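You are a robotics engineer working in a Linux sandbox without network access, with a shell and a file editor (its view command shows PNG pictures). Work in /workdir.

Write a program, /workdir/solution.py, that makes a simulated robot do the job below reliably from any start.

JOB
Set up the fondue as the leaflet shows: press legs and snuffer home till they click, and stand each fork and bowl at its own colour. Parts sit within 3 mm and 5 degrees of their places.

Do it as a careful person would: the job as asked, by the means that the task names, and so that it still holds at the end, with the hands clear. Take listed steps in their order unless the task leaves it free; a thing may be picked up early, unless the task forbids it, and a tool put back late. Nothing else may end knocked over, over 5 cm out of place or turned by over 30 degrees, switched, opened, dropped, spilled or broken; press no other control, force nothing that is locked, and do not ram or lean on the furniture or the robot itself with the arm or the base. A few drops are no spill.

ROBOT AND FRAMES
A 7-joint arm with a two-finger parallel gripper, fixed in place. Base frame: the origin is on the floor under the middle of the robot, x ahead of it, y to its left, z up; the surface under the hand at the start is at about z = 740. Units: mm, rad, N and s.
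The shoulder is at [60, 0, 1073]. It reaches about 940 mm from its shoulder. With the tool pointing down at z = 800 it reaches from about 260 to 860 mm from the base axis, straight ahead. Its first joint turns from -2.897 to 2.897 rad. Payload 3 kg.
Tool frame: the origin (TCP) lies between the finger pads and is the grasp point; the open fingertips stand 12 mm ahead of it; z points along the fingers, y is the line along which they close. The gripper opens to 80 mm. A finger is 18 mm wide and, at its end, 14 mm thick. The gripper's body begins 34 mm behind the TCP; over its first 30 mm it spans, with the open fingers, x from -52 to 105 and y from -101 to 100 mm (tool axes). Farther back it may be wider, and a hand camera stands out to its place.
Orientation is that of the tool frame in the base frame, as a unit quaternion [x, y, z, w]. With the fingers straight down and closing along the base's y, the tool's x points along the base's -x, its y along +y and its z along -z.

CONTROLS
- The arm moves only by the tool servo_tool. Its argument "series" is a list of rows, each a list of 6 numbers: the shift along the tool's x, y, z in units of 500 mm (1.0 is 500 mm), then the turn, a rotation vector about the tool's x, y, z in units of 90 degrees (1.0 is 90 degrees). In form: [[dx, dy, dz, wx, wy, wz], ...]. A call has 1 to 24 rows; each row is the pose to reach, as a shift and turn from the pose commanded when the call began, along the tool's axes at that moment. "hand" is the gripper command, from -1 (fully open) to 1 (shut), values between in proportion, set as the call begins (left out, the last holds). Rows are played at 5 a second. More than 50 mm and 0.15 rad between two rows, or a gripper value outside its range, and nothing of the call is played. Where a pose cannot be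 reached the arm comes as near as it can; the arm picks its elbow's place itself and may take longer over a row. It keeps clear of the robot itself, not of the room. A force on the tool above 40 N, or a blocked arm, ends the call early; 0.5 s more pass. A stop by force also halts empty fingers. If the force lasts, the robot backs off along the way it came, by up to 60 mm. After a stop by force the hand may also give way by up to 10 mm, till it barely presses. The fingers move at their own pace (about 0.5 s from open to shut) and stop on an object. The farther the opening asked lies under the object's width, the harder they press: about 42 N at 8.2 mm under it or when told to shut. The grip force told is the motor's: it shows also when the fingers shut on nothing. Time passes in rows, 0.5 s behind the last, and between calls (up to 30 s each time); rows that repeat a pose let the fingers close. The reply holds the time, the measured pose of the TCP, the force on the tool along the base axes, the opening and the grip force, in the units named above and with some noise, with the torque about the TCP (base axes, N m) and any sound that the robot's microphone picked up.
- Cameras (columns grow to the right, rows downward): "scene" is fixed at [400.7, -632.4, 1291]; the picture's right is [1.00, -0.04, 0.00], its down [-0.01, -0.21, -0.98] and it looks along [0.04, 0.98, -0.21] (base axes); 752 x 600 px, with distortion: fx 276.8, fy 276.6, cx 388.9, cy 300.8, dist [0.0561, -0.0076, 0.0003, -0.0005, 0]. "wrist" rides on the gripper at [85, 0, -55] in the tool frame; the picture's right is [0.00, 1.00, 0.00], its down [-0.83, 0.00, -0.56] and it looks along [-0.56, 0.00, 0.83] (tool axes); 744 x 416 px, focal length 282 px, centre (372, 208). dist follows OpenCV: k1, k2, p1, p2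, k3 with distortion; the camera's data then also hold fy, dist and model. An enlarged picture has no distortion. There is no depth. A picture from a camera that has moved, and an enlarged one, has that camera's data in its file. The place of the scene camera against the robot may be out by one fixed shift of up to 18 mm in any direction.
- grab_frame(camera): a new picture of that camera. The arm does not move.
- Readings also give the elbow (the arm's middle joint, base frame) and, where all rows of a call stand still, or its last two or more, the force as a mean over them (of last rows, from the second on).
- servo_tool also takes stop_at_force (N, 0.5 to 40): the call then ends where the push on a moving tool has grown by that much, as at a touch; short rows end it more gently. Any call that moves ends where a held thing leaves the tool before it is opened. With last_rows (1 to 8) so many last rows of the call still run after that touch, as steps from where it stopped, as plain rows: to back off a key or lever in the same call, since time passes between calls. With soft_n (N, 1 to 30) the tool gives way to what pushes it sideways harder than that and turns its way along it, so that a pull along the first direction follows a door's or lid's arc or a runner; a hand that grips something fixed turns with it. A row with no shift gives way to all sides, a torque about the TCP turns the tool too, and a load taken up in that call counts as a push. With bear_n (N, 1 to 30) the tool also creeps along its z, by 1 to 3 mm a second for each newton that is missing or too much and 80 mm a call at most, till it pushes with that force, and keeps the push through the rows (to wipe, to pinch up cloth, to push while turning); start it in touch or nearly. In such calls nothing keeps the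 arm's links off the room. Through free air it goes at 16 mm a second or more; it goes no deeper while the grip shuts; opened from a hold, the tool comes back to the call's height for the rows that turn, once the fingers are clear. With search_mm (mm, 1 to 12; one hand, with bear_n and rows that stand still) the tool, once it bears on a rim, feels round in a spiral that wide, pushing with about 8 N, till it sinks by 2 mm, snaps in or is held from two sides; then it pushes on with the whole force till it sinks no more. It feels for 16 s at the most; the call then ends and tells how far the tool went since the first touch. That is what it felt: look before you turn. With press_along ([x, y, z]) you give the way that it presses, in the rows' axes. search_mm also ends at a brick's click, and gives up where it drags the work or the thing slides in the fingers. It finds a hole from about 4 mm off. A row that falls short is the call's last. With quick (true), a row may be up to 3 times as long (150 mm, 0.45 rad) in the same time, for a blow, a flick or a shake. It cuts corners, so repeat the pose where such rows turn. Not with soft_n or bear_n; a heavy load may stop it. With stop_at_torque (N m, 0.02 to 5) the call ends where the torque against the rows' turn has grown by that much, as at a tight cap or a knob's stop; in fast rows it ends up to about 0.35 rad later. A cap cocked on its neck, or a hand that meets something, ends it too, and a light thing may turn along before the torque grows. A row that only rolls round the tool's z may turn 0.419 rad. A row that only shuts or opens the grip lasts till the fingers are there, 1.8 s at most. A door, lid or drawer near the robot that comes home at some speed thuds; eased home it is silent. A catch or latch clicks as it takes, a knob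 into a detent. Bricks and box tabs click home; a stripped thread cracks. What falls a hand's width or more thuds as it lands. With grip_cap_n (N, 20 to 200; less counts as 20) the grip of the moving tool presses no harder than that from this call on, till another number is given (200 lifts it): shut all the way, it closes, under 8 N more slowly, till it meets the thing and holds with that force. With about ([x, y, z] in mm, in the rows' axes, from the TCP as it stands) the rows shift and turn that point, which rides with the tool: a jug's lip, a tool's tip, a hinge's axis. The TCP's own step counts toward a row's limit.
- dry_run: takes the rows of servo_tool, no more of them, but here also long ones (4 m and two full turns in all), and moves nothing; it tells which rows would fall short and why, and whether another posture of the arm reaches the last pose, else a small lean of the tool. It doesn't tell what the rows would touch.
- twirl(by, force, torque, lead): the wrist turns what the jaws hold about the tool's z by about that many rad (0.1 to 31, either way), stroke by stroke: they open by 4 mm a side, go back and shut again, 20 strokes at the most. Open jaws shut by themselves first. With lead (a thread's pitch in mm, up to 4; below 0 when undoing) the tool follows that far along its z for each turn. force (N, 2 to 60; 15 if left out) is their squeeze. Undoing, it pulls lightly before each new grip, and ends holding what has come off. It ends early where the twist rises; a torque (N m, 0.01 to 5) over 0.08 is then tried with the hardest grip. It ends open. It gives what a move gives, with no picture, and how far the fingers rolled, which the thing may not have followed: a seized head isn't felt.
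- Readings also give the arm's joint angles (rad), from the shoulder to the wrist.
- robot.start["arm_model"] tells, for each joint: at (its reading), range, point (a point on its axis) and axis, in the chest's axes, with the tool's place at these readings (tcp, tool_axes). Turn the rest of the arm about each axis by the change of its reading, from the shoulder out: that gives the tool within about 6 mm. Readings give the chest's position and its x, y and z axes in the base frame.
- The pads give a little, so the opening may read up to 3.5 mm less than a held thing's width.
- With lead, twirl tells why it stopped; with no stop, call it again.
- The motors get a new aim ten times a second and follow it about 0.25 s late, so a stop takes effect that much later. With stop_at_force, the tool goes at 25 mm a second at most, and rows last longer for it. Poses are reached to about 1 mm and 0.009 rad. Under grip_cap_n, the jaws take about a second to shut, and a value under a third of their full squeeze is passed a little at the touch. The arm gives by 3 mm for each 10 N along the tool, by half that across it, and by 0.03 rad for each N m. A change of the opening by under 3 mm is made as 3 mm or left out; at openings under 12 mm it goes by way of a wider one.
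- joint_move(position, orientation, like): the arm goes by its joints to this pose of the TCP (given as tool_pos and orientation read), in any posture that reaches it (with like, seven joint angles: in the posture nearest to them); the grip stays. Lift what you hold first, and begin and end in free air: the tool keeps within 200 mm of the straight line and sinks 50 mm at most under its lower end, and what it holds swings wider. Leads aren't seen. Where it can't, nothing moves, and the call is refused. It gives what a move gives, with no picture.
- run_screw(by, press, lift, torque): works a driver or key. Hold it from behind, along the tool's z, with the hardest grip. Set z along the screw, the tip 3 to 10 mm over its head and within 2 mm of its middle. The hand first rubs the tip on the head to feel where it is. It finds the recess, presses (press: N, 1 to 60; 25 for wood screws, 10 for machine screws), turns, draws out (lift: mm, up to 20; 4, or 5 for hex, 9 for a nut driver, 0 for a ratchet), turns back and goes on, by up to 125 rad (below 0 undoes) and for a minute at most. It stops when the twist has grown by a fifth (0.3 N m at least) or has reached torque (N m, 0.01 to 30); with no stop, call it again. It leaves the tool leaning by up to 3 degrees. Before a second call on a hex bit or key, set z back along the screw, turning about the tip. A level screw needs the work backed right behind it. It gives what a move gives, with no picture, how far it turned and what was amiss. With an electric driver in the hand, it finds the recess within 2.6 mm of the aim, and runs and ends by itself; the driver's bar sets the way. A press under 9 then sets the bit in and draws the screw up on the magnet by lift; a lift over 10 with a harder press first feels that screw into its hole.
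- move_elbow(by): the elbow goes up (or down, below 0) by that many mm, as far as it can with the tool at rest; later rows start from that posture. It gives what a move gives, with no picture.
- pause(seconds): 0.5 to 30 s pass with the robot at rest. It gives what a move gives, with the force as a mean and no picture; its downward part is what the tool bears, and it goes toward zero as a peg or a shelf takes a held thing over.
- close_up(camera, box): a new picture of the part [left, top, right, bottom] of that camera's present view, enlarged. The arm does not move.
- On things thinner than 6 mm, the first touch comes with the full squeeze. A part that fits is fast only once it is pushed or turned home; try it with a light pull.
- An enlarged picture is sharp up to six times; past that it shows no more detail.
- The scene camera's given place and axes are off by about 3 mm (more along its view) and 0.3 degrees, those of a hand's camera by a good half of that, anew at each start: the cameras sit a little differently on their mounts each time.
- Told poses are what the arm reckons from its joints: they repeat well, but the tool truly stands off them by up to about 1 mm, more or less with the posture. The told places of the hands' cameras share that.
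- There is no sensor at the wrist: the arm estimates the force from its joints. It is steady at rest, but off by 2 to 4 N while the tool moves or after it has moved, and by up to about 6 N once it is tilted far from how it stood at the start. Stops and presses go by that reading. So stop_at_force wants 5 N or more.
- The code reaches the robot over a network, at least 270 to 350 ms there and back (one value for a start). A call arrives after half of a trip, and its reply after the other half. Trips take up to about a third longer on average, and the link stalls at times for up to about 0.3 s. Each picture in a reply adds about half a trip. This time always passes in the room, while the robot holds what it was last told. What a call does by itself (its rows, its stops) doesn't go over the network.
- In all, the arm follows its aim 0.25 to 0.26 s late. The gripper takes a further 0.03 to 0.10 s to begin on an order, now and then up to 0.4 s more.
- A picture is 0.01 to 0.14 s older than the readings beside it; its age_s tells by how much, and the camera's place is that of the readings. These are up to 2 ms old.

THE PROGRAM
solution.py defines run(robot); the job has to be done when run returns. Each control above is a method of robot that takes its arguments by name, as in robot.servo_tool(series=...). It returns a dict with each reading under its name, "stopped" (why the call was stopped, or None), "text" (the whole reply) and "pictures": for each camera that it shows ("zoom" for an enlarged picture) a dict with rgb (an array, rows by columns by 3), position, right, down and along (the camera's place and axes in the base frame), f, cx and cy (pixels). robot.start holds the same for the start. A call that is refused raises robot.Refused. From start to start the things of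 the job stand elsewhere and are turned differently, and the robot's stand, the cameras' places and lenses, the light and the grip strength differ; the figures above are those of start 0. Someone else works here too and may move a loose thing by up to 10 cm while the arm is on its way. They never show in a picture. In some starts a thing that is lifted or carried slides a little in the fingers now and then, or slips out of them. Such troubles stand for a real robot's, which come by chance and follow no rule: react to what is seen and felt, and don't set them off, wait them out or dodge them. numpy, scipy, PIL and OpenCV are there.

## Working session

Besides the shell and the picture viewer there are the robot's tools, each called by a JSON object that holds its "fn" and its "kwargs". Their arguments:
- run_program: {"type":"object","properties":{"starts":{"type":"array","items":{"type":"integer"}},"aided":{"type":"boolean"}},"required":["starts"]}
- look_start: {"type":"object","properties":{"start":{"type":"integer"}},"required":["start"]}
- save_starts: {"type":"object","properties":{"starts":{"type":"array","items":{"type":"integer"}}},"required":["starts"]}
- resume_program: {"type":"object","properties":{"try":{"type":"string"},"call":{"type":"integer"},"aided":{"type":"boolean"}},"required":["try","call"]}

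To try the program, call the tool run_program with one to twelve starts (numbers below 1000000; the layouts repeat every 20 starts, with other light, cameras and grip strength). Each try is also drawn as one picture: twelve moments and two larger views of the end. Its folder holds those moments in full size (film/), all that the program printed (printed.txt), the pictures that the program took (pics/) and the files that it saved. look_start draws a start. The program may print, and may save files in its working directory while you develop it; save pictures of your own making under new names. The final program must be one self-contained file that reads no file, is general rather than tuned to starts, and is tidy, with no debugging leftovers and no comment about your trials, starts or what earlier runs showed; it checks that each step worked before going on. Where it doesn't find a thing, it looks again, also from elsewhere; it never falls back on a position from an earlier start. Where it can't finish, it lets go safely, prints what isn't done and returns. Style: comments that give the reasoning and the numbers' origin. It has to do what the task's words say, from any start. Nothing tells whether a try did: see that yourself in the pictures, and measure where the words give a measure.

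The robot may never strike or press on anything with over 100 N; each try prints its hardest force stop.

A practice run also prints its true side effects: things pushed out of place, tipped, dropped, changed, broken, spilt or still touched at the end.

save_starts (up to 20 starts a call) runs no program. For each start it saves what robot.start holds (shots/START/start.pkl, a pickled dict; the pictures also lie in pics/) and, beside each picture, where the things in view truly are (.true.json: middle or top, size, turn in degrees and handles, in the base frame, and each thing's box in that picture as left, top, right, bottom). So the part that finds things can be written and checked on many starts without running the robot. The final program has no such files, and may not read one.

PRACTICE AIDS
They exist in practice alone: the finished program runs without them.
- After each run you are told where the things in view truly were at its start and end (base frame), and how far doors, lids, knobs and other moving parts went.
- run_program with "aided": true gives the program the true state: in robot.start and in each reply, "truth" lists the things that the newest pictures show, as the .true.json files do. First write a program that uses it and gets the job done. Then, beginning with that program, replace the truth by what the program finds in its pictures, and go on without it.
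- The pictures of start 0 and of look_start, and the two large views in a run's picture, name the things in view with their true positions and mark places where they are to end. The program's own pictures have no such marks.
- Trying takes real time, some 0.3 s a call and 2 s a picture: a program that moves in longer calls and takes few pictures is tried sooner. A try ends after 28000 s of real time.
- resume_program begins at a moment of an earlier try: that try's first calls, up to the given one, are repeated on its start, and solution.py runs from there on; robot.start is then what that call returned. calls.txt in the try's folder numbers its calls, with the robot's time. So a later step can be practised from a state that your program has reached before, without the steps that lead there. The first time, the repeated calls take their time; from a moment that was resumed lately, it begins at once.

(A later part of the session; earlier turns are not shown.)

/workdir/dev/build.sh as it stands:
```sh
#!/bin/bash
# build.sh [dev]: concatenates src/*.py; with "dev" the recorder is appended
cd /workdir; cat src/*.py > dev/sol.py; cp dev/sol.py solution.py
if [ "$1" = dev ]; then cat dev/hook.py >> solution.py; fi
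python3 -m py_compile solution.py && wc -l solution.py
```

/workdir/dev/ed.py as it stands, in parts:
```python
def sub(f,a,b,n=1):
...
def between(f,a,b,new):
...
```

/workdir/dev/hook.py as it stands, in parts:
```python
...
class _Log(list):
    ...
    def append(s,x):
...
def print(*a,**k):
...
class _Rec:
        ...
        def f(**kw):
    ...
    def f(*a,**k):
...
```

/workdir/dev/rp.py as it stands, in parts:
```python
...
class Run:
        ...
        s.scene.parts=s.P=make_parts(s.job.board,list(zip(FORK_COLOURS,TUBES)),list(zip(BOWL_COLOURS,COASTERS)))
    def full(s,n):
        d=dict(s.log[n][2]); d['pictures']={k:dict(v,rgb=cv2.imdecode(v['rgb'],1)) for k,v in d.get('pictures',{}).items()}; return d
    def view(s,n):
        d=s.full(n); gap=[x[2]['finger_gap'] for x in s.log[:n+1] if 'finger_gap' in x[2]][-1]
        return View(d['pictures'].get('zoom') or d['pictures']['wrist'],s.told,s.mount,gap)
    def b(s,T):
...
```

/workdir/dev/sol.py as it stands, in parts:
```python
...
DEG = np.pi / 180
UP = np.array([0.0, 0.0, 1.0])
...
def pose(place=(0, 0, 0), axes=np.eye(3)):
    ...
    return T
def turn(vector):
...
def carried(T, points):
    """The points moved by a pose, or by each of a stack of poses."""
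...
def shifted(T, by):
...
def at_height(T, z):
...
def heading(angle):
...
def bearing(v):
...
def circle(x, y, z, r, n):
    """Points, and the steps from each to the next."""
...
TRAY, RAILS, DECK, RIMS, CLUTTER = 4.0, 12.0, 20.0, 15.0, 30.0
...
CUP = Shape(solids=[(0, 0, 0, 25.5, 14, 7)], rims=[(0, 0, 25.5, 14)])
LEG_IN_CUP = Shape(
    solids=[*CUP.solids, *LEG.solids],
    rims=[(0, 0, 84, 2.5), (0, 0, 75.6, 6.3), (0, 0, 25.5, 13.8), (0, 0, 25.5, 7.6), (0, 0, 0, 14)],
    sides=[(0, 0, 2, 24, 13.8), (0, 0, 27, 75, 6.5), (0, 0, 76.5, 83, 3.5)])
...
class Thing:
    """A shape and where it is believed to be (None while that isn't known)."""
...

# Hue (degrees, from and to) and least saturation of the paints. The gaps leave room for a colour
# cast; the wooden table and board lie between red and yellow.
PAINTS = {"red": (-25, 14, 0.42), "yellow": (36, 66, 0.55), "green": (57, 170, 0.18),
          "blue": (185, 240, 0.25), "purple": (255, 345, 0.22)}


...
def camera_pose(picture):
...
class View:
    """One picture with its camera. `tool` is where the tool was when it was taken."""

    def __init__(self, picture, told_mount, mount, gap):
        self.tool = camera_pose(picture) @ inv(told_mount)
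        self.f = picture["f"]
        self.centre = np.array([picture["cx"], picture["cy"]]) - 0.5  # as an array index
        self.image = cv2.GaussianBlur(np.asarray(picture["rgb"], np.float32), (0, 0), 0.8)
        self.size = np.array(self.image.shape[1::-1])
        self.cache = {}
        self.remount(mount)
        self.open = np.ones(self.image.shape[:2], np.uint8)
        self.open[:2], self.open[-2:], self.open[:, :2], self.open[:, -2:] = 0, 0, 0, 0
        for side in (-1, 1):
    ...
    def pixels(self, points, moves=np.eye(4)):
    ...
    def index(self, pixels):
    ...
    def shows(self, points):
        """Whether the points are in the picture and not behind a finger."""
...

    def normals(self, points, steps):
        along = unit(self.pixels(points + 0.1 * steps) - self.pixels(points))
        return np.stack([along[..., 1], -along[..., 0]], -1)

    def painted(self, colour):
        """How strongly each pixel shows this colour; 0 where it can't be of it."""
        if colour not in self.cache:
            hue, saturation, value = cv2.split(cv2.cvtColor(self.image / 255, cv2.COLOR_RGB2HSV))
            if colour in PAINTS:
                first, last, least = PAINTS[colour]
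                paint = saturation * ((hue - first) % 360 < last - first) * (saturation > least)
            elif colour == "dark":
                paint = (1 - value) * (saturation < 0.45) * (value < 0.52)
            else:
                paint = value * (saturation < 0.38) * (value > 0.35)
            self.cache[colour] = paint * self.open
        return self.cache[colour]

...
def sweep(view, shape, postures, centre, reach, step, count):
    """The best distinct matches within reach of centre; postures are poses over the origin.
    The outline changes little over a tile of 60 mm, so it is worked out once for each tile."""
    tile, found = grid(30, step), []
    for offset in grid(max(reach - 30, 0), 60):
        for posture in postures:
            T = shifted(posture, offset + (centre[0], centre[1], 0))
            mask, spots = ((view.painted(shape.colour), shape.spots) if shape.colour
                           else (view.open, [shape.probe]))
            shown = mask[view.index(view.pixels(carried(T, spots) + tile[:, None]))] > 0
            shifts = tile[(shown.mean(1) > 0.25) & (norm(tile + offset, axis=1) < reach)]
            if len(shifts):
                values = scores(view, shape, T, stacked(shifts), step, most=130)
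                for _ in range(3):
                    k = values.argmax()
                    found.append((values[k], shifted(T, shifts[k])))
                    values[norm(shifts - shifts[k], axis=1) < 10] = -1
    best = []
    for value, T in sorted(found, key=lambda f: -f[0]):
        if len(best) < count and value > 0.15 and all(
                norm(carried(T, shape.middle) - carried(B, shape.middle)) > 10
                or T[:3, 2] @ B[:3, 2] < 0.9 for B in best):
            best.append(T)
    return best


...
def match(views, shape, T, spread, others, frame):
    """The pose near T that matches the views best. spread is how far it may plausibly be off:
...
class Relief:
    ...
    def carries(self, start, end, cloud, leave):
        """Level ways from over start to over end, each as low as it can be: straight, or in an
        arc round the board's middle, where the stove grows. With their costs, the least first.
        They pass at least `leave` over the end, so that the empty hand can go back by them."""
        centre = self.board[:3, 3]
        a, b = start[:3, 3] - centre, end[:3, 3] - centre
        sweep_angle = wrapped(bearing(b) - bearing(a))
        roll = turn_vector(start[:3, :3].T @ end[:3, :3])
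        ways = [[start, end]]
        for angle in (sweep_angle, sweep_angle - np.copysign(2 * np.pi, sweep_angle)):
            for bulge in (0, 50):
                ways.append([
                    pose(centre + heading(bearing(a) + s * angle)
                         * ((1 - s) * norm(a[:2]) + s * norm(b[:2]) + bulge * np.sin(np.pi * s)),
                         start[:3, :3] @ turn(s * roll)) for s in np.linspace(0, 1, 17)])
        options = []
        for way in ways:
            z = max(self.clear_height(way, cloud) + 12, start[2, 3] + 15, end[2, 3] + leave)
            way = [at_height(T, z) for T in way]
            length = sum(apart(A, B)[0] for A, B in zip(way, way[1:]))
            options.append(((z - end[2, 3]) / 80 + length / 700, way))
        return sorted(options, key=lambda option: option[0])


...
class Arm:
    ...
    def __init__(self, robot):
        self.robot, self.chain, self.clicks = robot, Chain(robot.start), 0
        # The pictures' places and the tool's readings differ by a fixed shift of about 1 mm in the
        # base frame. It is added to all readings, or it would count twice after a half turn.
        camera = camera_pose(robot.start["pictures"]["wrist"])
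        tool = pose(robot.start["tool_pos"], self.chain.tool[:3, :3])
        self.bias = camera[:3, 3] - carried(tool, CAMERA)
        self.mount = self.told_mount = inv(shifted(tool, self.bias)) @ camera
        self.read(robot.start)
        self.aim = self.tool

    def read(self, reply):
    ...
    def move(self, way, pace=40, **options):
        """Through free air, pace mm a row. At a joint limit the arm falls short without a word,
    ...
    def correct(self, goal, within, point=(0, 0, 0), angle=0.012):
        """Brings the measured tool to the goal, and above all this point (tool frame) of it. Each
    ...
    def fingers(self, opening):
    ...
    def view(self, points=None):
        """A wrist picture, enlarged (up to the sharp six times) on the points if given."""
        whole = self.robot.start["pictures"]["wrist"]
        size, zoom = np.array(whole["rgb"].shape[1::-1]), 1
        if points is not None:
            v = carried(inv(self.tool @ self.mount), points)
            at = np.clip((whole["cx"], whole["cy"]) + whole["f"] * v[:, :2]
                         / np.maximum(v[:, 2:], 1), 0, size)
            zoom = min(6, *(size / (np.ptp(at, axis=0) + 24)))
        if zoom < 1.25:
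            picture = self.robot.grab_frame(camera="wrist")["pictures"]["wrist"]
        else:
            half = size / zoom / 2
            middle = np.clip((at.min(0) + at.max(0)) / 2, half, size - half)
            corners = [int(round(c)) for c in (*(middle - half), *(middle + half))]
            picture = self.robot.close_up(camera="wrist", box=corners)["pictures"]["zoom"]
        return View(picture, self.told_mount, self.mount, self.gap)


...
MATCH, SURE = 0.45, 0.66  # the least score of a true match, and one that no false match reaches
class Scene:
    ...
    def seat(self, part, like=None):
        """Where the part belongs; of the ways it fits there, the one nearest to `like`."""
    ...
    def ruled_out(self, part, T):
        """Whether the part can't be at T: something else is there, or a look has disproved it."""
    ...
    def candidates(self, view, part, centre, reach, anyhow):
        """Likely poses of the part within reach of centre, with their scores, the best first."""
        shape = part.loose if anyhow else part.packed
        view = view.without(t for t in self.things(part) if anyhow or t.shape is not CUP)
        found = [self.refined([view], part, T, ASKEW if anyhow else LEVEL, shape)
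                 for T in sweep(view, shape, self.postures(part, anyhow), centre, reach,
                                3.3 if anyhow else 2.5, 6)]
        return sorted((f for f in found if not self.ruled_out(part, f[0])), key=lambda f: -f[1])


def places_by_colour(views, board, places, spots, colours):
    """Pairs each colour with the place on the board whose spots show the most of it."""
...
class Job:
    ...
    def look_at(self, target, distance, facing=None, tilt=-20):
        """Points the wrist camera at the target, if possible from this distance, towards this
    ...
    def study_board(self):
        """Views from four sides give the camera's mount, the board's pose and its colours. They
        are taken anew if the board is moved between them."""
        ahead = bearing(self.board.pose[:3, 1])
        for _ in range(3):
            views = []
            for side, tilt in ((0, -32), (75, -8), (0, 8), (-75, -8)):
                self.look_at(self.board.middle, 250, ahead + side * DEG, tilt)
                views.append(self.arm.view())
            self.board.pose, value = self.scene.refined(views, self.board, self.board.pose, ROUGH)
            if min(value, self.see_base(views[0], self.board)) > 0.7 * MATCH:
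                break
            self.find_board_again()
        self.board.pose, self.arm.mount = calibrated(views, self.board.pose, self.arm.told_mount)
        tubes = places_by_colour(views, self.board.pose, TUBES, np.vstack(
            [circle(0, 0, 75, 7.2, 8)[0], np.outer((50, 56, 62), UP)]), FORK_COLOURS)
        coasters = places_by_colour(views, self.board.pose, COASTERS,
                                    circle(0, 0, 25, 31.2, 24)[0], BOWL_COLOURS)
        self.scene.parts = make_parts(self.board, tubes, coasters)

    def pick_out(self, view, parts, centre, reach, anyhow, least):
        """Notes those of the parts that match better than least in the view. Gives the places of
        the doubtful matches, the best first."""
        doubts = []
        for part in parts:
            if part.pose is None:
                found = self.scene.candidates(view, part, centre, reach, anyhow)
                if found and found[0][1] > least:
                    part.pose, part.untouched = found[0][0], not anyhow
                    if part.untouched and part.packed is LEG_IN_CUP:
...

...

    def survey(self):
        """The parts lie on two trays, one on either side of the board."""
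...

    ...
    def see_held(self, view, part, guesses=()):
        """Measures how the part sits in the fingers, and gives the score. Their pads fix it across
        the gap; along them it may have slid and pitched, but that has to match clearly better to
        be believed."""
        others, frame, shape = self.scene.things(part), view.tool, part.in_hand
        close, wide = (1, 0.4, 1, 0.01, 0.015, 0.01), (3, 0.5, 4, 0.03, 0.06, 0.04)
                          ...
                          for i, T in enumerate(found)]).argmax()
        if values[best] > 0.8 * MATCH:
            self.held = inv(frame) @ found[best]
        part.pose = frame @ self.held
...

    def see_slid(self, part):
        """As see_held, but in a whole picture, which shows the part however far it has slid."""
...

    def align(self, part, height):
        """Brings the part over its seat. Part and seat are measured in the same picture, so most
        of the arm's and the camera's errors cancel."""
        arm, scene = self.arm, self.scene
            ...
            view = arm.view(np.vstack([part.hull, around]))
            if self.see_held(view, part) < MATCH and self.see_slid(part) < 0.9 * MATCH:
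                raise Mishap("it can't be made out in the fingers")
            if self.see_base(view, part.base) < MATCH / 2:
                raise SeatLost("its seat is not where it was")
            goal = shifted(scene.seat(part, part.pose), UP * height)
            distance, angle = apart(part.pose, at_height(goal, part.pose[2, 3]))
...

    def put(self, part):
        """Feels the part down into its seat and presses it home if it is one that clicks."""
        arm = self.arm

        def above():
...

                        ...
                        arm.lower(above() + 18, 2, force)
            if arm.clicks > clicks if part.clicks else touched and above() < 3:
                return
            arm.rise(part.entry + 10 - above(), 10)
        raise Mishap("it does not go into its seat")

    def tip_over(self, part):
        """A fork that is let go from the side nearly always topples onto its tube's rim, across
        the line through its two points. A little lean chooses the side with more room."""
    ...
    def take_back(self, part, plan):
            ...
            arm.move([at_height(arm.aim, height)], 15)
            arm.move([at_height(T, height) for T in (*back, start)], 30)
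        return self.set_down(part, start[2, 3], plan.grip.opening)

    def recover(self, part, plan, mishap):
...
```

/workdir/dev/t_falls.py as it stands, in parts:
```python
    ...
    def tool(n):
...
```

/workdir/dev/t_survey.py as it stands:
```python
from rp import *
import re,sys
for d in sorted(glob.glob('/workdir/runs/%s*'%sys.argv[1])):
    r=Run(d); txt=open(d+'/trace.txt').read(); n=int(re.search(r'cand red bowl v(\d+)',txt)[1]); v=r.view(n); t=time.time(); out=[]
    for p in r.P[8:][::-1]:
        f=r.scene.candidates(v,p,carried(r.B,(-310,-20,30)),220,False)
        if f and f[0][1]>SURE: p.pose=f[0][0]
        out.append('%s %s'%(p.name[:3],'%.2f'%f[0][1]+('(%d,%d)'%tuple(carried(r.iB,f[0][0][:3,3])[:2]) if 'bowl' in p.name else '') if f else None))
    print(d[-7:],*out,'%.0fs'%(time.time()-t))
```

```bash
cd /workdir; awk -F'[][ ]' '$2>=306 && $2<=326' runs/030_start41/trace.txt | cut -c1-220; cat > /tmp/q.py <<'E'
from rp import *
r=Run('/workdir/runs/030_start41')
for n in list(range(333,345))+[369,370]:
    e=r.log[n]
    if 'tool_pos' in e[2] and e[0]=='servo_tool': 
        print(n,e[0], np.round(carried(r.iB,e[2]['tool_pos']),1), e[2]['wrist_force'], e[2]['moment'])
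        if e[2]['stopped']:
          for t in e[2].get('truth',[]):
            if 'fork' in t['name'] and t['centre'][2]>800: print('   ',t['name'],np.round(carried(r.iB,t['centre']),1),t['tilt'])
E
dev/x < /tmp/q.py;  cat > /tmp/m.py <<'E'
import cv2,numpy as np,sys
fs=[('41',326),('41',329),('41',338),('41',367)]
ims=[cv2.resize(cv2.imread(f'/workdir/runs/030_start{s}/ov{n:03d}.jpg'),(744,416)) for s,n in fs]
cv2.imwrite('/tmp/m.png',np.vstack([np.hstack(ims[i:i+2]) for i in (0,2)]))
E
python3 /tmp/m.py
```

```text
[306 943s]    see board v306 (-0.1 -0.2 -0.1 lean 0.0 yaw 0) score 0.82 moved [-0.2 -0.1 -0.1]
[306 944s]    see green fork v306 (-25.3 116.1 19.9 lean 6.3 yaw 83) score 0.76 moved [-1.8  2.2 -0.1]
[306 944s]   at seat True off [ 6.1 -6.2 -0.7] lean 6.3 tip [-1.8  2.2 -0.1] top in tool [-29.1  -2.3  25.8] tcp-tip -0.1
[306 944s]   SITS green fork True off [ 6.1 -6.2 -0.7]
[306 944s] PLAN blue fork (-398.4 73.3 24.4 lean 90.1 yaw -1) 0.8s cost 7.71 grip 0.25 pick (-400.6 -100.7 26.3 lean 159.9 yaw -91) end (-66.2 99.5 261.0 lean 110.0 yaw -15) n 2
[311 957s]    see blue fork v311 (-398.2 72.7 23.9 lean 90.1 yaw -1) score 0.72 moved [-0.3 -0.6 -0.5]
[314 962s]    see blue fork v314 (-398.2 72.7 24.2 lean 90.2 yaw -1) score 0.58 moved [0.1 0.  0.3]
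[315 964s]   took gap 10.8 held [0.3 0.  0.2]
[317 971s]    held blue fork v317 shift [-0.8  0.2  0.1] turn [-0.4 -0.4 -0.2] score 0.62 (-398.4 73.2 260.8 lean 90.6 yaw -1) WHOLE
[319 979s]    held blue fork v319 shift [ 0.4  0.  -0.4] turn [-0.3 -1.3  0.1] score 0.76 (-71.0 99.4 86.9 lean 1.9 yaw 74) 
[319 979s]    see board v319 (-0.1 0.4 -0.3 lean 0.0 yaw 0) score 0.80 moved [ 0.2  0.4 -0.3]
[322 983s]    held blue fork v322 shift [ 0. -0.  0.] turn [-0.3 -0.   0.1] score 0.74 (-63.7 99.9 84.9 lean 0.5 yaw 74) 
[322 983s]    see board v322 (0.2 0.0 0.1 lean 0.0 yaw -0) score 0.78 moved [ 0.1 -0.1  0.1]
[322 983s]   aligned off [ 0.   0.2 65. ] lean 0.4
[324 995s]     servo_tool STOP stopped in row 3: the force on the tool changed by as much as was asked; th [] z 951.6 gap 10.8
[326 1000s]    held blue fork v326 shift [-7.9  0.1 -1.7] turn [ 0.7  2.4 -0.3] score 0.73 (-60.9 99.0 78.1 lean 2.4 yaw 75) 
[326 1000s]    see board v326 (-0.0 -0.0 -0.0 lean 0.0 yaw 0) score 0.81 moved [-0. -0. -0.]
333 servo_tool [-61.9 100.8 266.1] [-2.7, -2.3, -4.4] [-0.35, -0.17, -0.1]
334 servo_tool [-62.6  99.8 265.8] [-2.5, -2.5, -3.5] [-0.19, -0.23, -0.06]
335 servo_tool [-62.6  99.6 218.2] [-2.2, -2.0, -3.4] [-0.08, -0.28, -0.02]
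336 servo_tool [-62.3  99.4 212. ] [-2.5, -2.1, -2.0] [-0.07, -0.19, 0.01]
    fondue fork [-62.9  99.6 125.3] 1
    fondue fork [-13.4 116.5 124.3] 6
    fondue fork [ 31.2 114.3 125.3] 6
    fondue fork [ 70.7  94.4 125.3] 5
    fondue fork [103.2  73.1 124.3] 6
337 servo_tool [-62.5  99.9 265.9] [-3.0, -2.1, -4.7] [-0.37, -0.35, -0.24]
339 servo_tool [-61.6  99.3 265.2] [-3.2, -2.3, -3.9] [-0.47, -0.12, -0.21]
340 servo_tool [-62.2 100.1 266. ] [-3.4, -2.2, -2.7] [-0.48, -0.27, -0.14]
341 servo_tool [-62.1 101.  265.6] [-3.2, -2.5, -2.8] [-0.5, -0.17, -0.18]
342 servo_tool [-62.  101.8 265.7] [-3.4, -3.0, -0.3] [-0.54, -0.11, -0.19]
343 servo_tool [-62.2 102.  217.5] [-3.6, -1.3, -3.1] [-0.15, -0.02, -0.08]
344 servo_tool [-62.4 101.3 211.8] [-2.9, -1.9, -2.3] [-0.08, -0.07, -0.11]
    fondue fork [-62.9 101.  125.3] 1
    fondue fork [-13.4 116.5 124.3] 6
    fondue fork [ 31.2 114.3 125.3] 6
    fondue fork [ 70.7  94.4 125.3] 5
    fondue fork [103.2  73.1 124.3] 6
369 servo_tool [-64.1  99.8 211.8] [-2.6, -1.3, -3.3] [-0.16, -0.14, -0.02]
370 servo_tool [-63.8 100.1 193.9] [-1.9, -1.0, -3.4] [-0.27, -0.15, -0.23]
    fondue fork [-62.9  99.6 125.3] 1
    fondue fork [-13.4 116.5 124.3] 6
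    fondue fork [ 31.2 114.3 125.3] 6
    fondue fork [ 70.7  94.4 125.3] 5
    fondue fork [103.2  73.1 124.3] 6
```

View /tmp/m.png

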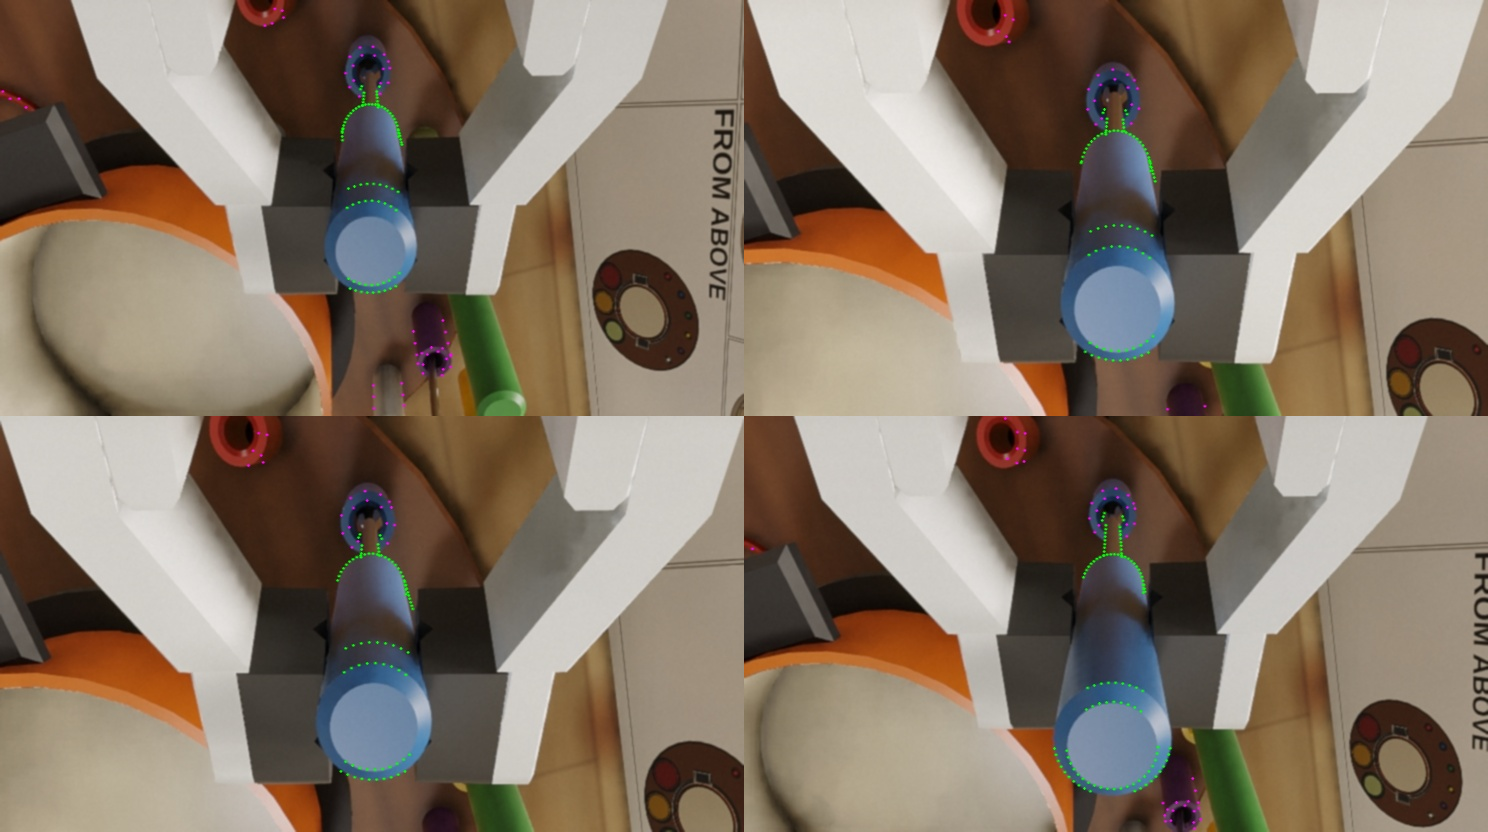

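```bash
cd /workdir; cp -r src /tmp/src_v030; cat dev/ed.py; dev/x <<'E'
from ed import *
sub(B,'''# Hue (degrees, from and to) and least saturation of the paints. The gaps leave room for a colour
# cast; the wooden table and board lie between red and yellow.
PAINTS = {"red": (-25, 14, 0.42), "yellow": (36, 66, 0.55), "green": (57, 170, 0.18),
          "blue": (185, 240, 0.25), "purple": (255, 345, 0.22)}
''','''# Hue (degrees, from and to) and least saturation of the paints, once the light's colour cast is
# taken out. The wood of the board and the table lies between red and yellow, at 15 to 41.
PAINTS = {"red": (-25, 12, 0.3), "yellow": (42, 75, 0.35), "green": (76, 175, 0.14),
          "blue": (195, 240, 0.27), "purple": (255, 330, 0.22)}
''')
sub(B,'''    """One picture with its camera. `tool` is where the tool was when it was taken."""

    def __init__(self, picture, told_mount, mount, gap):
        self.tool = camera_pose(picture) @ inv(told_mount)
''','''    """One picture with its camera. `tool` is where the tool was when it was taken, and `cast` how
    much red, green and blue a grey thing shows in it."""

    def __init__(self, picture, told_mount, mount, gap, cast):
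        self.tool, self.cast = camera_pose(picture) @ inv(told_mount), cast
''')
sub(B,'''            hue, saturation, value = cv2.split(cv2.cvtColor(self.image / 255, cv2.COLOR_RGB2HSV))
''','''            balanced = self.image / np.float32(255 * self.cast)
            hue, saturation, value = cv2.split(cv2.cvtColor(balanced, cv2.COLOR_RGB2HSV))
''')
sub(B,"paint = (1 - value) * (saturation < 0.45) * (value < 0.52)","paint = (1 - value) * (saturation < 0.32) * (value < 0.52)")
sub(B,"paint = value * (saturation < 0.38) * (value > 0.35)","paint = value * (saturation < 0.25) * (value > 0.35)")
sub(B,'''    def normals(self, points, steps):''','''    def frames(self, points):
        """Whether nearly all the points lie within the picture's borders."""
        at = self.pixels(points)
        return ((at > 0) & (at < self.size)).all(1).mean() > 0.85

    def normals(self, points, steps):''')
sub(D,'''        self.mount = self.told_mount = inv(shifted(tool, self.bias)) @ camera
''','''        self.mount = self.told_mount = inv(shifted(tool, self.bias)) @ camera
        self.cast = np.ones(3)
''')
sub(D,"return View(picture, self.told_mount, self.mount, self.gap)","return View(picture, self.told_mount, self.mount, self.gap, self.cast)")
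sub(E,'''        return sorted((f for f in found if not self.ruled_out(part, f[0])), key=lambda f: -f[1])

''','''        return sorted(((T, value) for T, value in found if view.frames(carried(T, shape.hull))
                       and not self.ruled_out(part, T)), key=lambda f: -f[1])


def colour_cast(views, board):
    """How grey looks in this light: most of what lies on either side of the board is grey tray."""
    points = carried(board, [(side * x, y, TRAY) for side in (-1, 1) for x in range(185, 400, 8)
                             for y in range(-140, 130, 8)])
    colours = 1 + np.vstack([view.image[view.index(view.pixels(points[view.shows(points)]))]
                             for view in views])
    return np.median(colours / colours.mean(1, keepdims=True), 0)

''')
sub(F,'''        tubes = places_by_colour(''','''        self.arm.cast = colour_cast(views, self.board.pose)
        for view in views:
            view.cast = self.arm.cast
        tubes = places_by_colour(''')
s=open(F).read()
a=s.index('    def pick_out(self'); b=s.index('    def survey(self')
s=s[:a]+'''    def pick_out(self, view, part, centre, reach, anyhow):
        """The part's pose, or None, and the view that shows it. Up to three doubtful matches are
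        enlarged and searched again, which tells the part from a rim or a shadow."""
        doubts = []
        for T, value in self.scene.candidates(view, part, centre, reach, anyhow):
            if value > SURE:
                return T, view
            place = carried(T, part.shape.probe)
            if value > MATCH / 2 and len(doubts) < 3 and all(norm(place - d) > 20 for d in doubts):
                doubts.append(place)
                enlarged = self.arm.view(np.vstack([carried(T, part.shape.hull),
                                                    circle(*place, 50, 8)[0]]))
                found = self.scene.candidates(enlarged, part, place, 28, anyhow)
                if found and found[0][1] > 1.1 * MATCH:
                    return found[0][0], enlarged
        return None, view

    def hunt(self, parts, centre, reach, anyhow=False):
        """Looks over a round patch, from one side after another, until the parts are found. Gives
        the view that showed the last of them."""
        centre, facing = np.r_[centre[:2], self.board.pose[2, 3] + CLUTTER], None
        for _ in range(2 if anyhow else 3):
            self.look_at(centre, 1.5 * reach, facing)
            facing, whole = bearing(-self.arm.tool[:3, 0]) + 120 * DEG, self.arm.view()
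            for part in [part for part in parts if part.pose is None]:
                part.pose, view = self.pick_out(whole, part, centre, reach, anyhow)
                part.untouched = not anyhow
                if part.pose is not None and part.untouched and part.packed is LEG_IN_CUP:
                    self.scene.fittings.append(Thing("cup", CUP, part.pose))
            if all(part.pose is not None for part in parts):
                break
        return view

'''+s[b:]
open(F,'w').write(s)
sub(F,'''        be believed."""
        others, frame, shape''','''        be believed. With guesses, a slide is all that is looked for."""
        others, frame, shape''')
sub(F,"        if values[best] > 0.8 * MATCH:\n","        if values[best] > 0.8 * MATCH and (best or not guesses):\n")
sub(F,'''    def align(self, part, height):
        """Brings the part over its seat. Part and seat are measured in the same picture, so most
        of the arm's and the camera's errors cancel."""''','''    def align(self, part, offset):
        """Brings the part to this offset from its seat. Part and seat are measured in the same
        picture, so most of the arm's and the camera's errors cancel."""''')
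sub(F,'''            if self.see_held(view, part) < MATCH and self.see_slid(part) < 0.9 * MATCH:
''','''            # A shiny leg mirrors the board under it, and then scores below a usual match.
            if self.see_held(view, part) < MATCH and self.see_slid(part) < 0.6 * MATCH:
''')
sub(F,"goal = shifted(scene.seat(part, part.pose), UP * height)","goal = shifted(scene.seat(part, part.pose), offset)")
sub(F,'''        """Feels the part down into its seat and presses it home if it is one that clicks."""
''','''        """Feels the part down into its seat and presses it home if it is one that clicks. Its foot
        is measured worst along the line of sight, so further tries aim nearer and farther."""
''')
sub(F,'''        for _ in range(3):
            self.align(part, part.entry + 10)
''','''        for aside in (0, 1.3, -1.3, 0):
            self.align(part, UP * (part.entry + 10) + aside * np.cross(arm.tool[:3, 1], UP))
''')
sub(F,'''            if arm.clicks > clicks if part.clicks else touched and above() < 3:
                return
''','''            if arm.clicks > clicks if part.clicks else touched and above() < 3:
                return
            if touched and above() < part.entry - 20:
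                # So deep in its tube, a fork meets only the floor: it has slid down in the fingers.
                self.held = inv(arm.tool) @ shifted(arm.tool @ self.held, -above() * UP)
                return
''')
sub(F,'''            arm.move([at_height(T, height) for T in (*back, start)], 30)
''','''            arm.move([at_height(T, height) for T in (*back, start)], 30)
            arm.correct(at_height(start, height), 0.55)
''')
sub(C,'''        """Level ways from over start to over end, each as low as it can be: straight, or in an
        arc round the board's middle, where the stove grows. With their costs, the least first.
        They pass at least `leave` over the end, so that the empty hand can go back by them."""''',
'''        """Level ways from over start to over end, each as low as it can be: straight, or in an
        arc round the board's middle, where the stove grows. With their costs, the least first.
        They pass at least `leave` over the end, so that the empty hand can go back by them.
        A swing towards the table's edge, just before the trays, costs extra; so one kind of arc
        comes in over the board first and goes round afterwards."""''')
sub(C,'''            for bulge in (0, 50):
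                ways.append([
                    pose(centre + heading(bearing(a) + s * angle)
                         * ((1 - s) * norm(a[:2]) + s * norm(b[:2]) + bulge * np.sin(np.pi * s)),
                         start[:3, :3] @ turn(s * roll)) for s in np.linspace(0, 1, 17)])
''','''            for bulge, power in ((0, 1), (50, 1), (0, 2)):
                s = np.linspace(0, 1, 17)
                radii = (norm(b[:2]) + (1 - s) ** power * (norm(a[:2]) - norm(b[:2]))
                         + bulge * np.sin(np.pi * s))
                ways.append([pose(centre + radius * heading(bearing(a) + share * angle),
                                  start[:3, :3] @ turn(share * roll))
                             for radius, share in zip(radii, s ** power)])
''')
sub(C,'''            options.append(((z - end[2, 3]) / 80 + length / 700, way))
''','''            forwards = -(self.into @ np.array(way))[:, 1, 3]
            swing = max(forwards.max() - max(forwards[0], forwards[-1], 100), 0)
            options.append(((z - end[2, 3]) / 80 + length / 700 + swing / 50, way))
''')
E
sed -i 's/s.told,s.mount,gap)/s.told,s.mount,gap,s.cast)/' dev/rp.py; python3 - <<'E'
s=open('/workdir/dev/rp.py').read()
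s=s.replace("    def full(s,n):","""        s.cast=np.ones(3)
        m=re.search(r'cand \\w+ bowl v(\\d+)',open(s.dir+'/trace.txt').read())
        if m:
            ns=[i for i in range(1,int(m[1])) if s.log[i][0]=='grab_frame'][-4:]
            if ns: s.job.arm.cast=s.cast=colour_cast([s.view(i) for i in ns],s.B)
    def full(s,n):""")
open('/workdir/dev/rp.py','w').write(s)
E
dev/build.sh dev; cat dev/resume.py; cd dev; (python3 t_survey.py 030 > /tmp/a.txt &  python3 t_survey.py 028 > /tmp/b.txt; wait); cat /tmp/a.txt /tmp/b.txt
```

```text
def sub(f,a,b,n=1):
    f='/workdir/'+f; s=open(f).read(); assert a in s,(f,a); open(f,'w').write(s.replace(a,b) if n==0 else s.replace(a,b,n))
def between(f,a,b,new):
    f='/workdir/'+f; s=open(f).read(); i=s.index(a); j=s.index(b,i+1) if b else len(s); open(f,'w').write(s[:i]+new+s[j:])
A,B,C,D,E,F=['src/%s.py'%n for n in ('a_shapes','b_vision','c_planning','d_arm','e_scene','f_job')]; H='dev/hook.py'
2108 solution.py
"""resume.py RUN DONE [script.py]: builds a dev solution that goes on from a resumed moment of RUN with DONE parts in place"""
from rp import *
import base64,os
r=Run("/workdir/runs/"+sys.argv[1]); os.system('/workdir/dev/build.sh dev')
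st=dict(r.log[0][2]); st['pictures']={k:dict(v,rgb=None) for k,v in st['pictures'].items()}
with open('/workdir/solution.py','a') as f:
    f.write('\nRESUME=%r\n'%dict(start=base64.b64encode(pickle.dumps(st)),B=r.B.tolist(),mount=r.mount.tolist(),done=int(sys.argv[2])))
    if len(sys.argv)>3: f.write(open(sys.argv[3]).read())
start24 red 0.89(-214,-131) yel 0.84(-215,-34) gre 0.80(-218,67) red 0.77 blu 0.65 gre 0.66 yel 0.75 pur 0.69 whi 0.75 11s
start30 red 0.91(-207,-123) yel 0.65(-212,-23) gre 0.83(-217,74) red 0.83 blu 0.71 gre 0.67 yel 0.77 pur 0.71 whi 0.75 12s
start36 red 0.91(-217,-119) yel 0.94(-221,-19) gre 0.84(-225,79) red 0.80 blu 0.69 gre 0.68 yel 0.74 pur 0.67 whi 0.70 12s
start41 red 0.86(-218,-133) yel 0.93(-215,-33) gre 0.78(-212,66) red 0.70 blu 0.66 gre 0.67 yel 0.74 pur 0.70 whi 0.80 11s
start42 red 0.90(-216,-111) yel 0.93(-216,-11) gre 0.80(-216,88) red 0.75 blu 0.63 gre 0.64 yel 0.68 pur 0.60 whi 0.70 11s
start43 red 0.85(-208,-123) yel 0.78(-210,-23) gre 0.80(-214,76) red 0.79 blu 0.63 gre 0.70 yel 0.74 pur 0.69 whi 0.67 12s
start45 red 0.92(-218,-113) yel 0.92(-221,-13) gre 0.82(-226,85) red 0.78 blu 0.68 gre 0.66 yel 0.71 pur 0.65 whi 0.60 12s
start47 red 0.86(-216,-127) yel 0.92(-219,-27) gre 0.77(-224,71) red 0.75 blu 0.63 gre 0.67 yel 0.74 pur 0.63 whi 0.67 11s
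start55 red 0.83(-215,-108) yel 0.71(-221,-8) gre 0.84(-228,89) red 0.74 blu 0.68 gre 0.63 yel 0.74 pur 0.61 whi 0.63 12s
start57 red 0.88(-208,-122) yel 0.72(-209,-22) gre 0.85(-209,77) red 0.80 blu 0.63 gre 0.69 yel 0.74 pur 0.64 whi 0.70 11s
start58 red 0.92(-216,-111) yel 0.78(-215,-11) gre 0.83(-214,88) red 0.72 blu 0.70 gre 0.66 yel 0.71 pur 0.69 whi 0.71 11s
start59 red 0.87(-210,-123) yel 0.75(-212,-23) gre 0.83(-207,75) red 0.79 blu 0.68 gre 0.71 yel 0.72 pur 0.68 whi 0.67 12s
start12 red 0.90(-208,-118) yel 0.67(-209,-20) gre 0.84(-210,80) red 0.76 blu 0.65 gre 0.60 yel 0.72 pur 0.66 whi 0.72 11s
start13 red 0.83(-209,-129) yel 0.85(-209,-32) gre 0.79(-215,69) red 0.77 blu 0.69 gre 0.67 yel 0.74 pur 0.63 whi 0.70 12s
start20 red 0.87(-203,-119) yel 0.64(-205,-19) gre 0.85(-206,80) red 0.74 blu 0.61 gre 0.68 yel 0.64 pur 0.59 whi 0.60 12s
start24 red 0.88(-214,-131) yel 0.80(-215,-33) gre 0.81(-219,66) red 0.73 blu 0.60 gre 0.66 yel 0.72 pur 0.64 whi 0.73 12s
start26 red 0.86(-218,-123) yel 0.94(-219,-23) gre 0.79(-220,75) red 0.78 blu 0.66 gre 0.71 yel 0.73 pur 0.62 whi 0.70 12s
start29 red 0.87(-214,-139) yel 0.84(-208,-39) gre 0.83(-210,60) red 0.77 blu 0.64 gre 0.67 yel 0.72 pur 0.63 whi 0.71 12s
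start30 red 0.92(-207,-123) yel 0.71(-212,-24) gre 0.82(-217,74) red 0.81 blu 0.70 gre 0.69 yel 0.75 pur 0.64 whi 0.67 12s
start31 red 0.83(-207,-135) yel 0.86(-204,-36) gre 0.81(-206,64) red 0.75 blu 0.73 gre 0.67 yel 0.74 pur 0.63 whi 0.74 12s
start34 red 0.90(-221,-109) yel 0.91(-222,-9) gre 0.82(-223,89) red 0.68 blu 0.68 gre 0.65 yel 0.72 pur 0.63 whi 0.64 12s
start36 red 0.90(-217,-119) yel 0.86(-220,-19) gre 0.83(-225,80) red 0.78 blu 0.70 gre 0.67 yel 0.73 pur 0.63 whi 0.67 11sTraceback (most recent call last):
  File "/workdir/dev/_tmp10159.py", line 57, in <module>
    s=open(F).read()
      ~~~~^^^
FileNotFoundError: [Errno 2] No such file or directory: 'src/f_job.py'
```

```bash
cd /workdir; dev/x <<'E'
from ed import *
between(F,'    def pick_out(self','    def survey(self','''    def pick_out(self, view, part, centre, reach, anyhow):
        """The part's pose, or None, and the view that shows it. Up to three doubtful matches are
        enlarged and searched again, which tells the part from a rim or a shadow."""
        doubts = []
        for T, value in self.scene.candidates(view, part, centre, reach, anyhow):
            if value > SURE:
                return T, view
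            place = carried(T, part.shape.probe)
            if value > MATCH / 2 and len(doubts) < 3 and all(norm(place - d) > 20 for d in doubts):
                doubts.append(place)
                enlarged = self.arm.view(np.vstack([carried(T, part.shape.hull),
                                                    circle(*place, 50, 8)[0]]))
                found = self.scene.candidates(enlarged, part, place, 28, anyhow)
                if found and found[0][1] > 1.1 * MATCH:
                    return found[0][0], enlarged
        return None, view

    def hunt(self, parts, centre, reach, anyhow=False):
        """Looks over a round patch, from one side after another, until the parts are found. Gives
        the view that showed the last of them."""
        centre, facing = np.r_[centre[:2], self.board.pose[2, 3] + CLUTTER], None
        for _ in range(2 if anyhow else 3):
            self.look_at(centre, 1.5 * reach, facing)
            facing, whole = bearing(-self.arm.tool[:3, 0]) + 120 * DEG, self.arm.view()
            for part in [part for part in parts if part.pose is None]:
                part.pose, view = self.pick_out(whole, part, centre, reach, anyhow)
                part.untouched = not anyhow
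                if part.pose is not None and part.untouched and part.packed is LEG_IN_CUP:
                    self.scene.fittings.append(Thing("cup", CUP, part.pose))
            if all(part.pose is not None for part in parts):
                break
        return view

''')
sub(F,'''        be believed."""
        others, frame, shape''','''        be believed. With guesses, a slide is all that is looked for."""
        others, frame, shape''')
sub(F,"        if values[best] > 0.8 * MATCH:\n","        if values[best] > 0.8 * MATCH and (best or not guesses):\n")
sub(F,'''    def align(self, part, height):
        """Brings the part over its seat. Part and seat are measured in the same picture, so most
        of the arm's and the camera's errors cancel."""''','''    def align(self, part, offset):
        """Brings the part to this offset from its seat. Part and seat are measured in the same
        picture, so most of the arm's and the camera's errors cancel."""''')
sub(F,'''            if self.see_held(view, part) < MATCH and self.see_slid(part) < 0.9 * MATCH:
''','''            # A shiny leg mirrors the board under it, and then scores below a usual match.
            if self.see_held(view, part) < MATCH and self.see_slid(part) < 0.6 * MATCH:
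''')
sub(F,"goal = shifted(scene.seat(part, part.pose), UP * height)","goal = shifted(scene.seat(part, part.pose), offset)")
sub(F,'''        """Feels the part down into its seat and presses it home if it is one that clicks."""
''','''        """Feels the part down into its seat and presses it home if it is one that clicks. Its foot
        is measured worst along the line of sight, so further tries aim nearer and farther."""
''')
sub(F,'''        for _ in range(3):
            self.align(part, part.entry + 10)
''','''        for aside in (0, 1.3, -1.3, 0):
            self.align(part, UP * (part.entry + 10) + aside * np.cross(arm.tool[:3, 1], UP))
''')
sub(F,'''            if arm.clicks > clicks if part.clicks else touched and above() < 3:
                return
''','''            if arm.clicks > clicks if part.clicks else touched and above() < 3:
                return
            if touched and above() < part.entry - 20:
                # So deep in its tube, a fork meets only the floor: it has slid down in the fingers.
                self.held = inv(arm.tool) @ shifted(arm.tool @ self.held, -above() * UP)
                return
''')
sub(F,'''            arm.move([at_height(T, height) for T in (*back, start)], 30)
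''','''            arm.move([at_height(T, height) for T in (*back, start)], 30)
            arm.correct(at_height(start, height), 0.55)
''')
sub(C,'''        """Level ways from over start to over end, each as low as it can be: straight, or in an
        arc round the board's middle, where the stove grows. With their costs, the least first.
        They pass at least `leave` over the end, so that the empty hand can go back by them."""''',
'''        """Level ways from over start to over end, each as low as it can be: straight, or in an
        arc round the board's middle, where the stove grows. With their costs, the least first.
        They pass at least `leave` over the end, so that the empty hand can go back by them.
        A swing towards the table's edge, just before the trays, costs extra; so one kind of arc
        comes in over the board first and goes round afterwards."""''')
sub(C,'''            for bulge in (0, 50):
                ways.append([
                    pose(centre + heading(bearing(a) + s * angle)
                         * ((1 - s) * norm(a[:2]) + s * norm(b[:2]) + bulge * np.sin(np.pi * s)),
                         start[:3, :3] @ turn(s * roll)) for s in np.linspace(0, 1, 17)])
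''','''            for bulge, power in ((0, 1), (50, 1), (0, 2)):
                s = np.linspace(0, 1, 17)
                radii = (norm(b[:2]) + (1 - s) ** power * (norm(a[:2]) - norm(b[:2]))
                         + bulge * np.sin(np.pi * s))
                ways.append([pose(centre + radius * heading(bearing(a) + share * angle),
                                  start[:3, :3] @ turn(share * roll))
                             for radius, share in zip(radii, s ** power)])
''')
sub(C,'''            options.append(((z - end[2, 3]) / 80 + length / 700, way))
''','''            forwards = -(self.into @ np.array(way))[:, 1, 3]
            swing = max(forwards.max() - max(forwards[0], forwards[-1], 100), 0)
            options.append(((z - end[2, 3]) / 80 + length / 700 + swing / 50, way))
''')
E
dev/build.sh dev; for d in runs/030_*; do grep -m1 "cand yellow bowl" $d/trace.txt | cut -c1-100 | awk '{printf "%s ", $15}'; done; echo; grep -h "PLAN .* bowl" runs/030_*/trace.txt | grep -v NONE | cut -d' ' -f3- | cut -c1-190 | sort | awk 'NR%2==0'
```

```text
2120 solution.py
0.80 0.78 0.83 0.72 0.64 0.77 0.91 0.75 0.91 0.76 0.65 0.79 
PLAN green bowl (-210.0 76.1 3.3 lean 0.3 yaw -1) 6.8s cost 6.51 grip 0.50 pick (-212.3 72.9 32.3 lean 150.1 yaw -128) end (71.2 -83.4 269.4 lean 150.0 yaw -38) n 2
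PLAN green bowl (-213.3 75.0 3.0 lean 0.3 yaw -5) 6.2s cost 6.14 grip 0.50 pick (-215.5 71.7 32.0 lean 150.1 yaw -125) end (71.3 -83.7 269.1 lean 150.0 yaw -38) n 2
PLAN green bowl (-217.0 85.2 3.8 lean 0.3 yaw -3) 4.9s cost 6.66 grip 0.50 pick (-219.5 82.2 32.9 lean 150.2 yaw -130) end (69.1 -85.0 270.1 lean 150.0 yaw -75) n 17
PLAN green bowl (-218.2 64.8 3.2 lean 0.1 yaw 0) 2.7s cost 4.54 grip 0.50 pick (-220.6 61.6 32.2 lean 150.0 yaw -127) end (71.3 -83.6 214.1 lean 150.0 yaw -38) n 2
PLAN green bowl (-224.6 78.0 3.3 lean 0.2 yaw -6) 10.6s cost 4.68 grip 0.50 pick (-226.9 74.9 32.3 lean 150.2 yaw -126) end (71.3 -83.7 214.2 lean 150.0 yaw -38) n 2
PLAN green bowl (-227.7 89.4 4.0 lean 0.2 yaw 6) 3.3s cost 6.64 grip 0.50 pick (-230.2 86.4 33.1 lean 150.2 yaw -129) end (71.4 -83.3 269.3 lean 150.0 yaw -38) n 2
PLAN red bowl (-208.3 -123.8 3.3 lean 0.1 yaw 1) 9.4s cost 4.67 grip 1.50 pick (-211.4 -126.3 32.3 lean 133.9 yaw 39) end (-71.3 -83.6 81.0 lean 134.0 yaw 37) n 2
PLAN red bowl (-213.7 -134.0 3.3 lean 0.0 yaw 1) 1.3s cost 1.97 grip 0.50 pick (-214.7 -137.9 32.3 lean 150.0 yaw -104) end (-71.6 -83.2 81.0 lean 150.0 yaw -150) n 2
PLAN red bowl (-214.7 -139.1 3.3 lean 0.1 yaw -1) 6.9s cost 4.38 grip 1.50 pick (-218.7 -139.4 32.3 lean 134.0 yaw 6) end (-72.0 -82.2 81.0 lean 134.0 yaw 15) n 2
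PLAN red bowl (-214.8 -108.3 3.8 lean 0.1 yaw 0) 4.1s cost 4.94 grip 1.50 pick (-218.3 -110.2 32.8 lean 134.0 yaw 30) end (-71.6 -83.2 81.0 lean 134.0 yaw 30) n 2
PLAN red bowl (-215.7 -136.8 4.1 lean 0.1 yaw 1) 7.9s cost 4.18 grip 1.50 pick (-219.1 -138.8 33.1 lean 134.0 yaw 32) end (-71.6 -83.2 81.0 lean 134.0 yaw 30) n 2
PLAN red bowl (-215.8 -127.3 3.9 lean 0.1 yaw -2) 5.4s cost 4.20 grip 1.50 pick (-219.1 -129.6 32.9 lean 134.0 yaw 36) end (-71.3 -83.6 81.0 lean 134.0 yaw 38) n 2
PLAN yellow bowl (-208.2 -26.4 3.2 lean 0.2 yaw 1) 9.5s cost 5.60 grip 1.50 pick (-212.3 -26.0 32.2 lean 133.9 yaw -7) end (-2.0 -109.5 81.0 lean 134.0 yaw 60) n 17
PLAN yellow bowl (-211.9 -25.7 4.7 lean 0.2 yaw 1) 2.7s cost 2.87 grip 0.50 pick (-215.7 -27.0 33.6 lean 149.8 yaw -164) end (-1.5 -109.7 81.0 lean 150.0 yaw -113) n 17
PLAN yellow bowl (-212.8 -11.2 4.0 lean 0.1 yaw 1) 13.4s cost 6.22 grip 1.50 pick (-216.8 -10.8 33.0 lean 133.9 yaw -7) end (-2.0 -109.5 81.0 lean 134.0 yaw 60) n 17
PLAN yellow bowl (-214.2 -35.8 2.9 lean 0.2 yaw 1) 1.7s cost 3.59 grip 0.50 pick (-216.6 -39.2 31.9 lean 149.9 yaw -126) end (-1.5 -109.7 81.0 lean 150.0 yaw -112) n 17
PLAN yellow bowl (-218.5 -29.3 3.4 lean 0.1 yaw 2) 2.7s cost 4.84 grip 1.50 pick (-222.5 -28.8 32.4 lean 134.0 yaw -6) end (-1.0 -109.8 81.0 lean 134.0 yaw 75) n 17
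PLAN yellow bowl (-221.6 -15.4 4.2 lean 0.1 yaw -0) 2.9s cost 3.78 grip 0.50 pick (-224.1 -18.6 33.2 lean 149.9 yaw -128) end (-2.0 -109.4 81.0 lean 150.0 yaw -120) n 17
```

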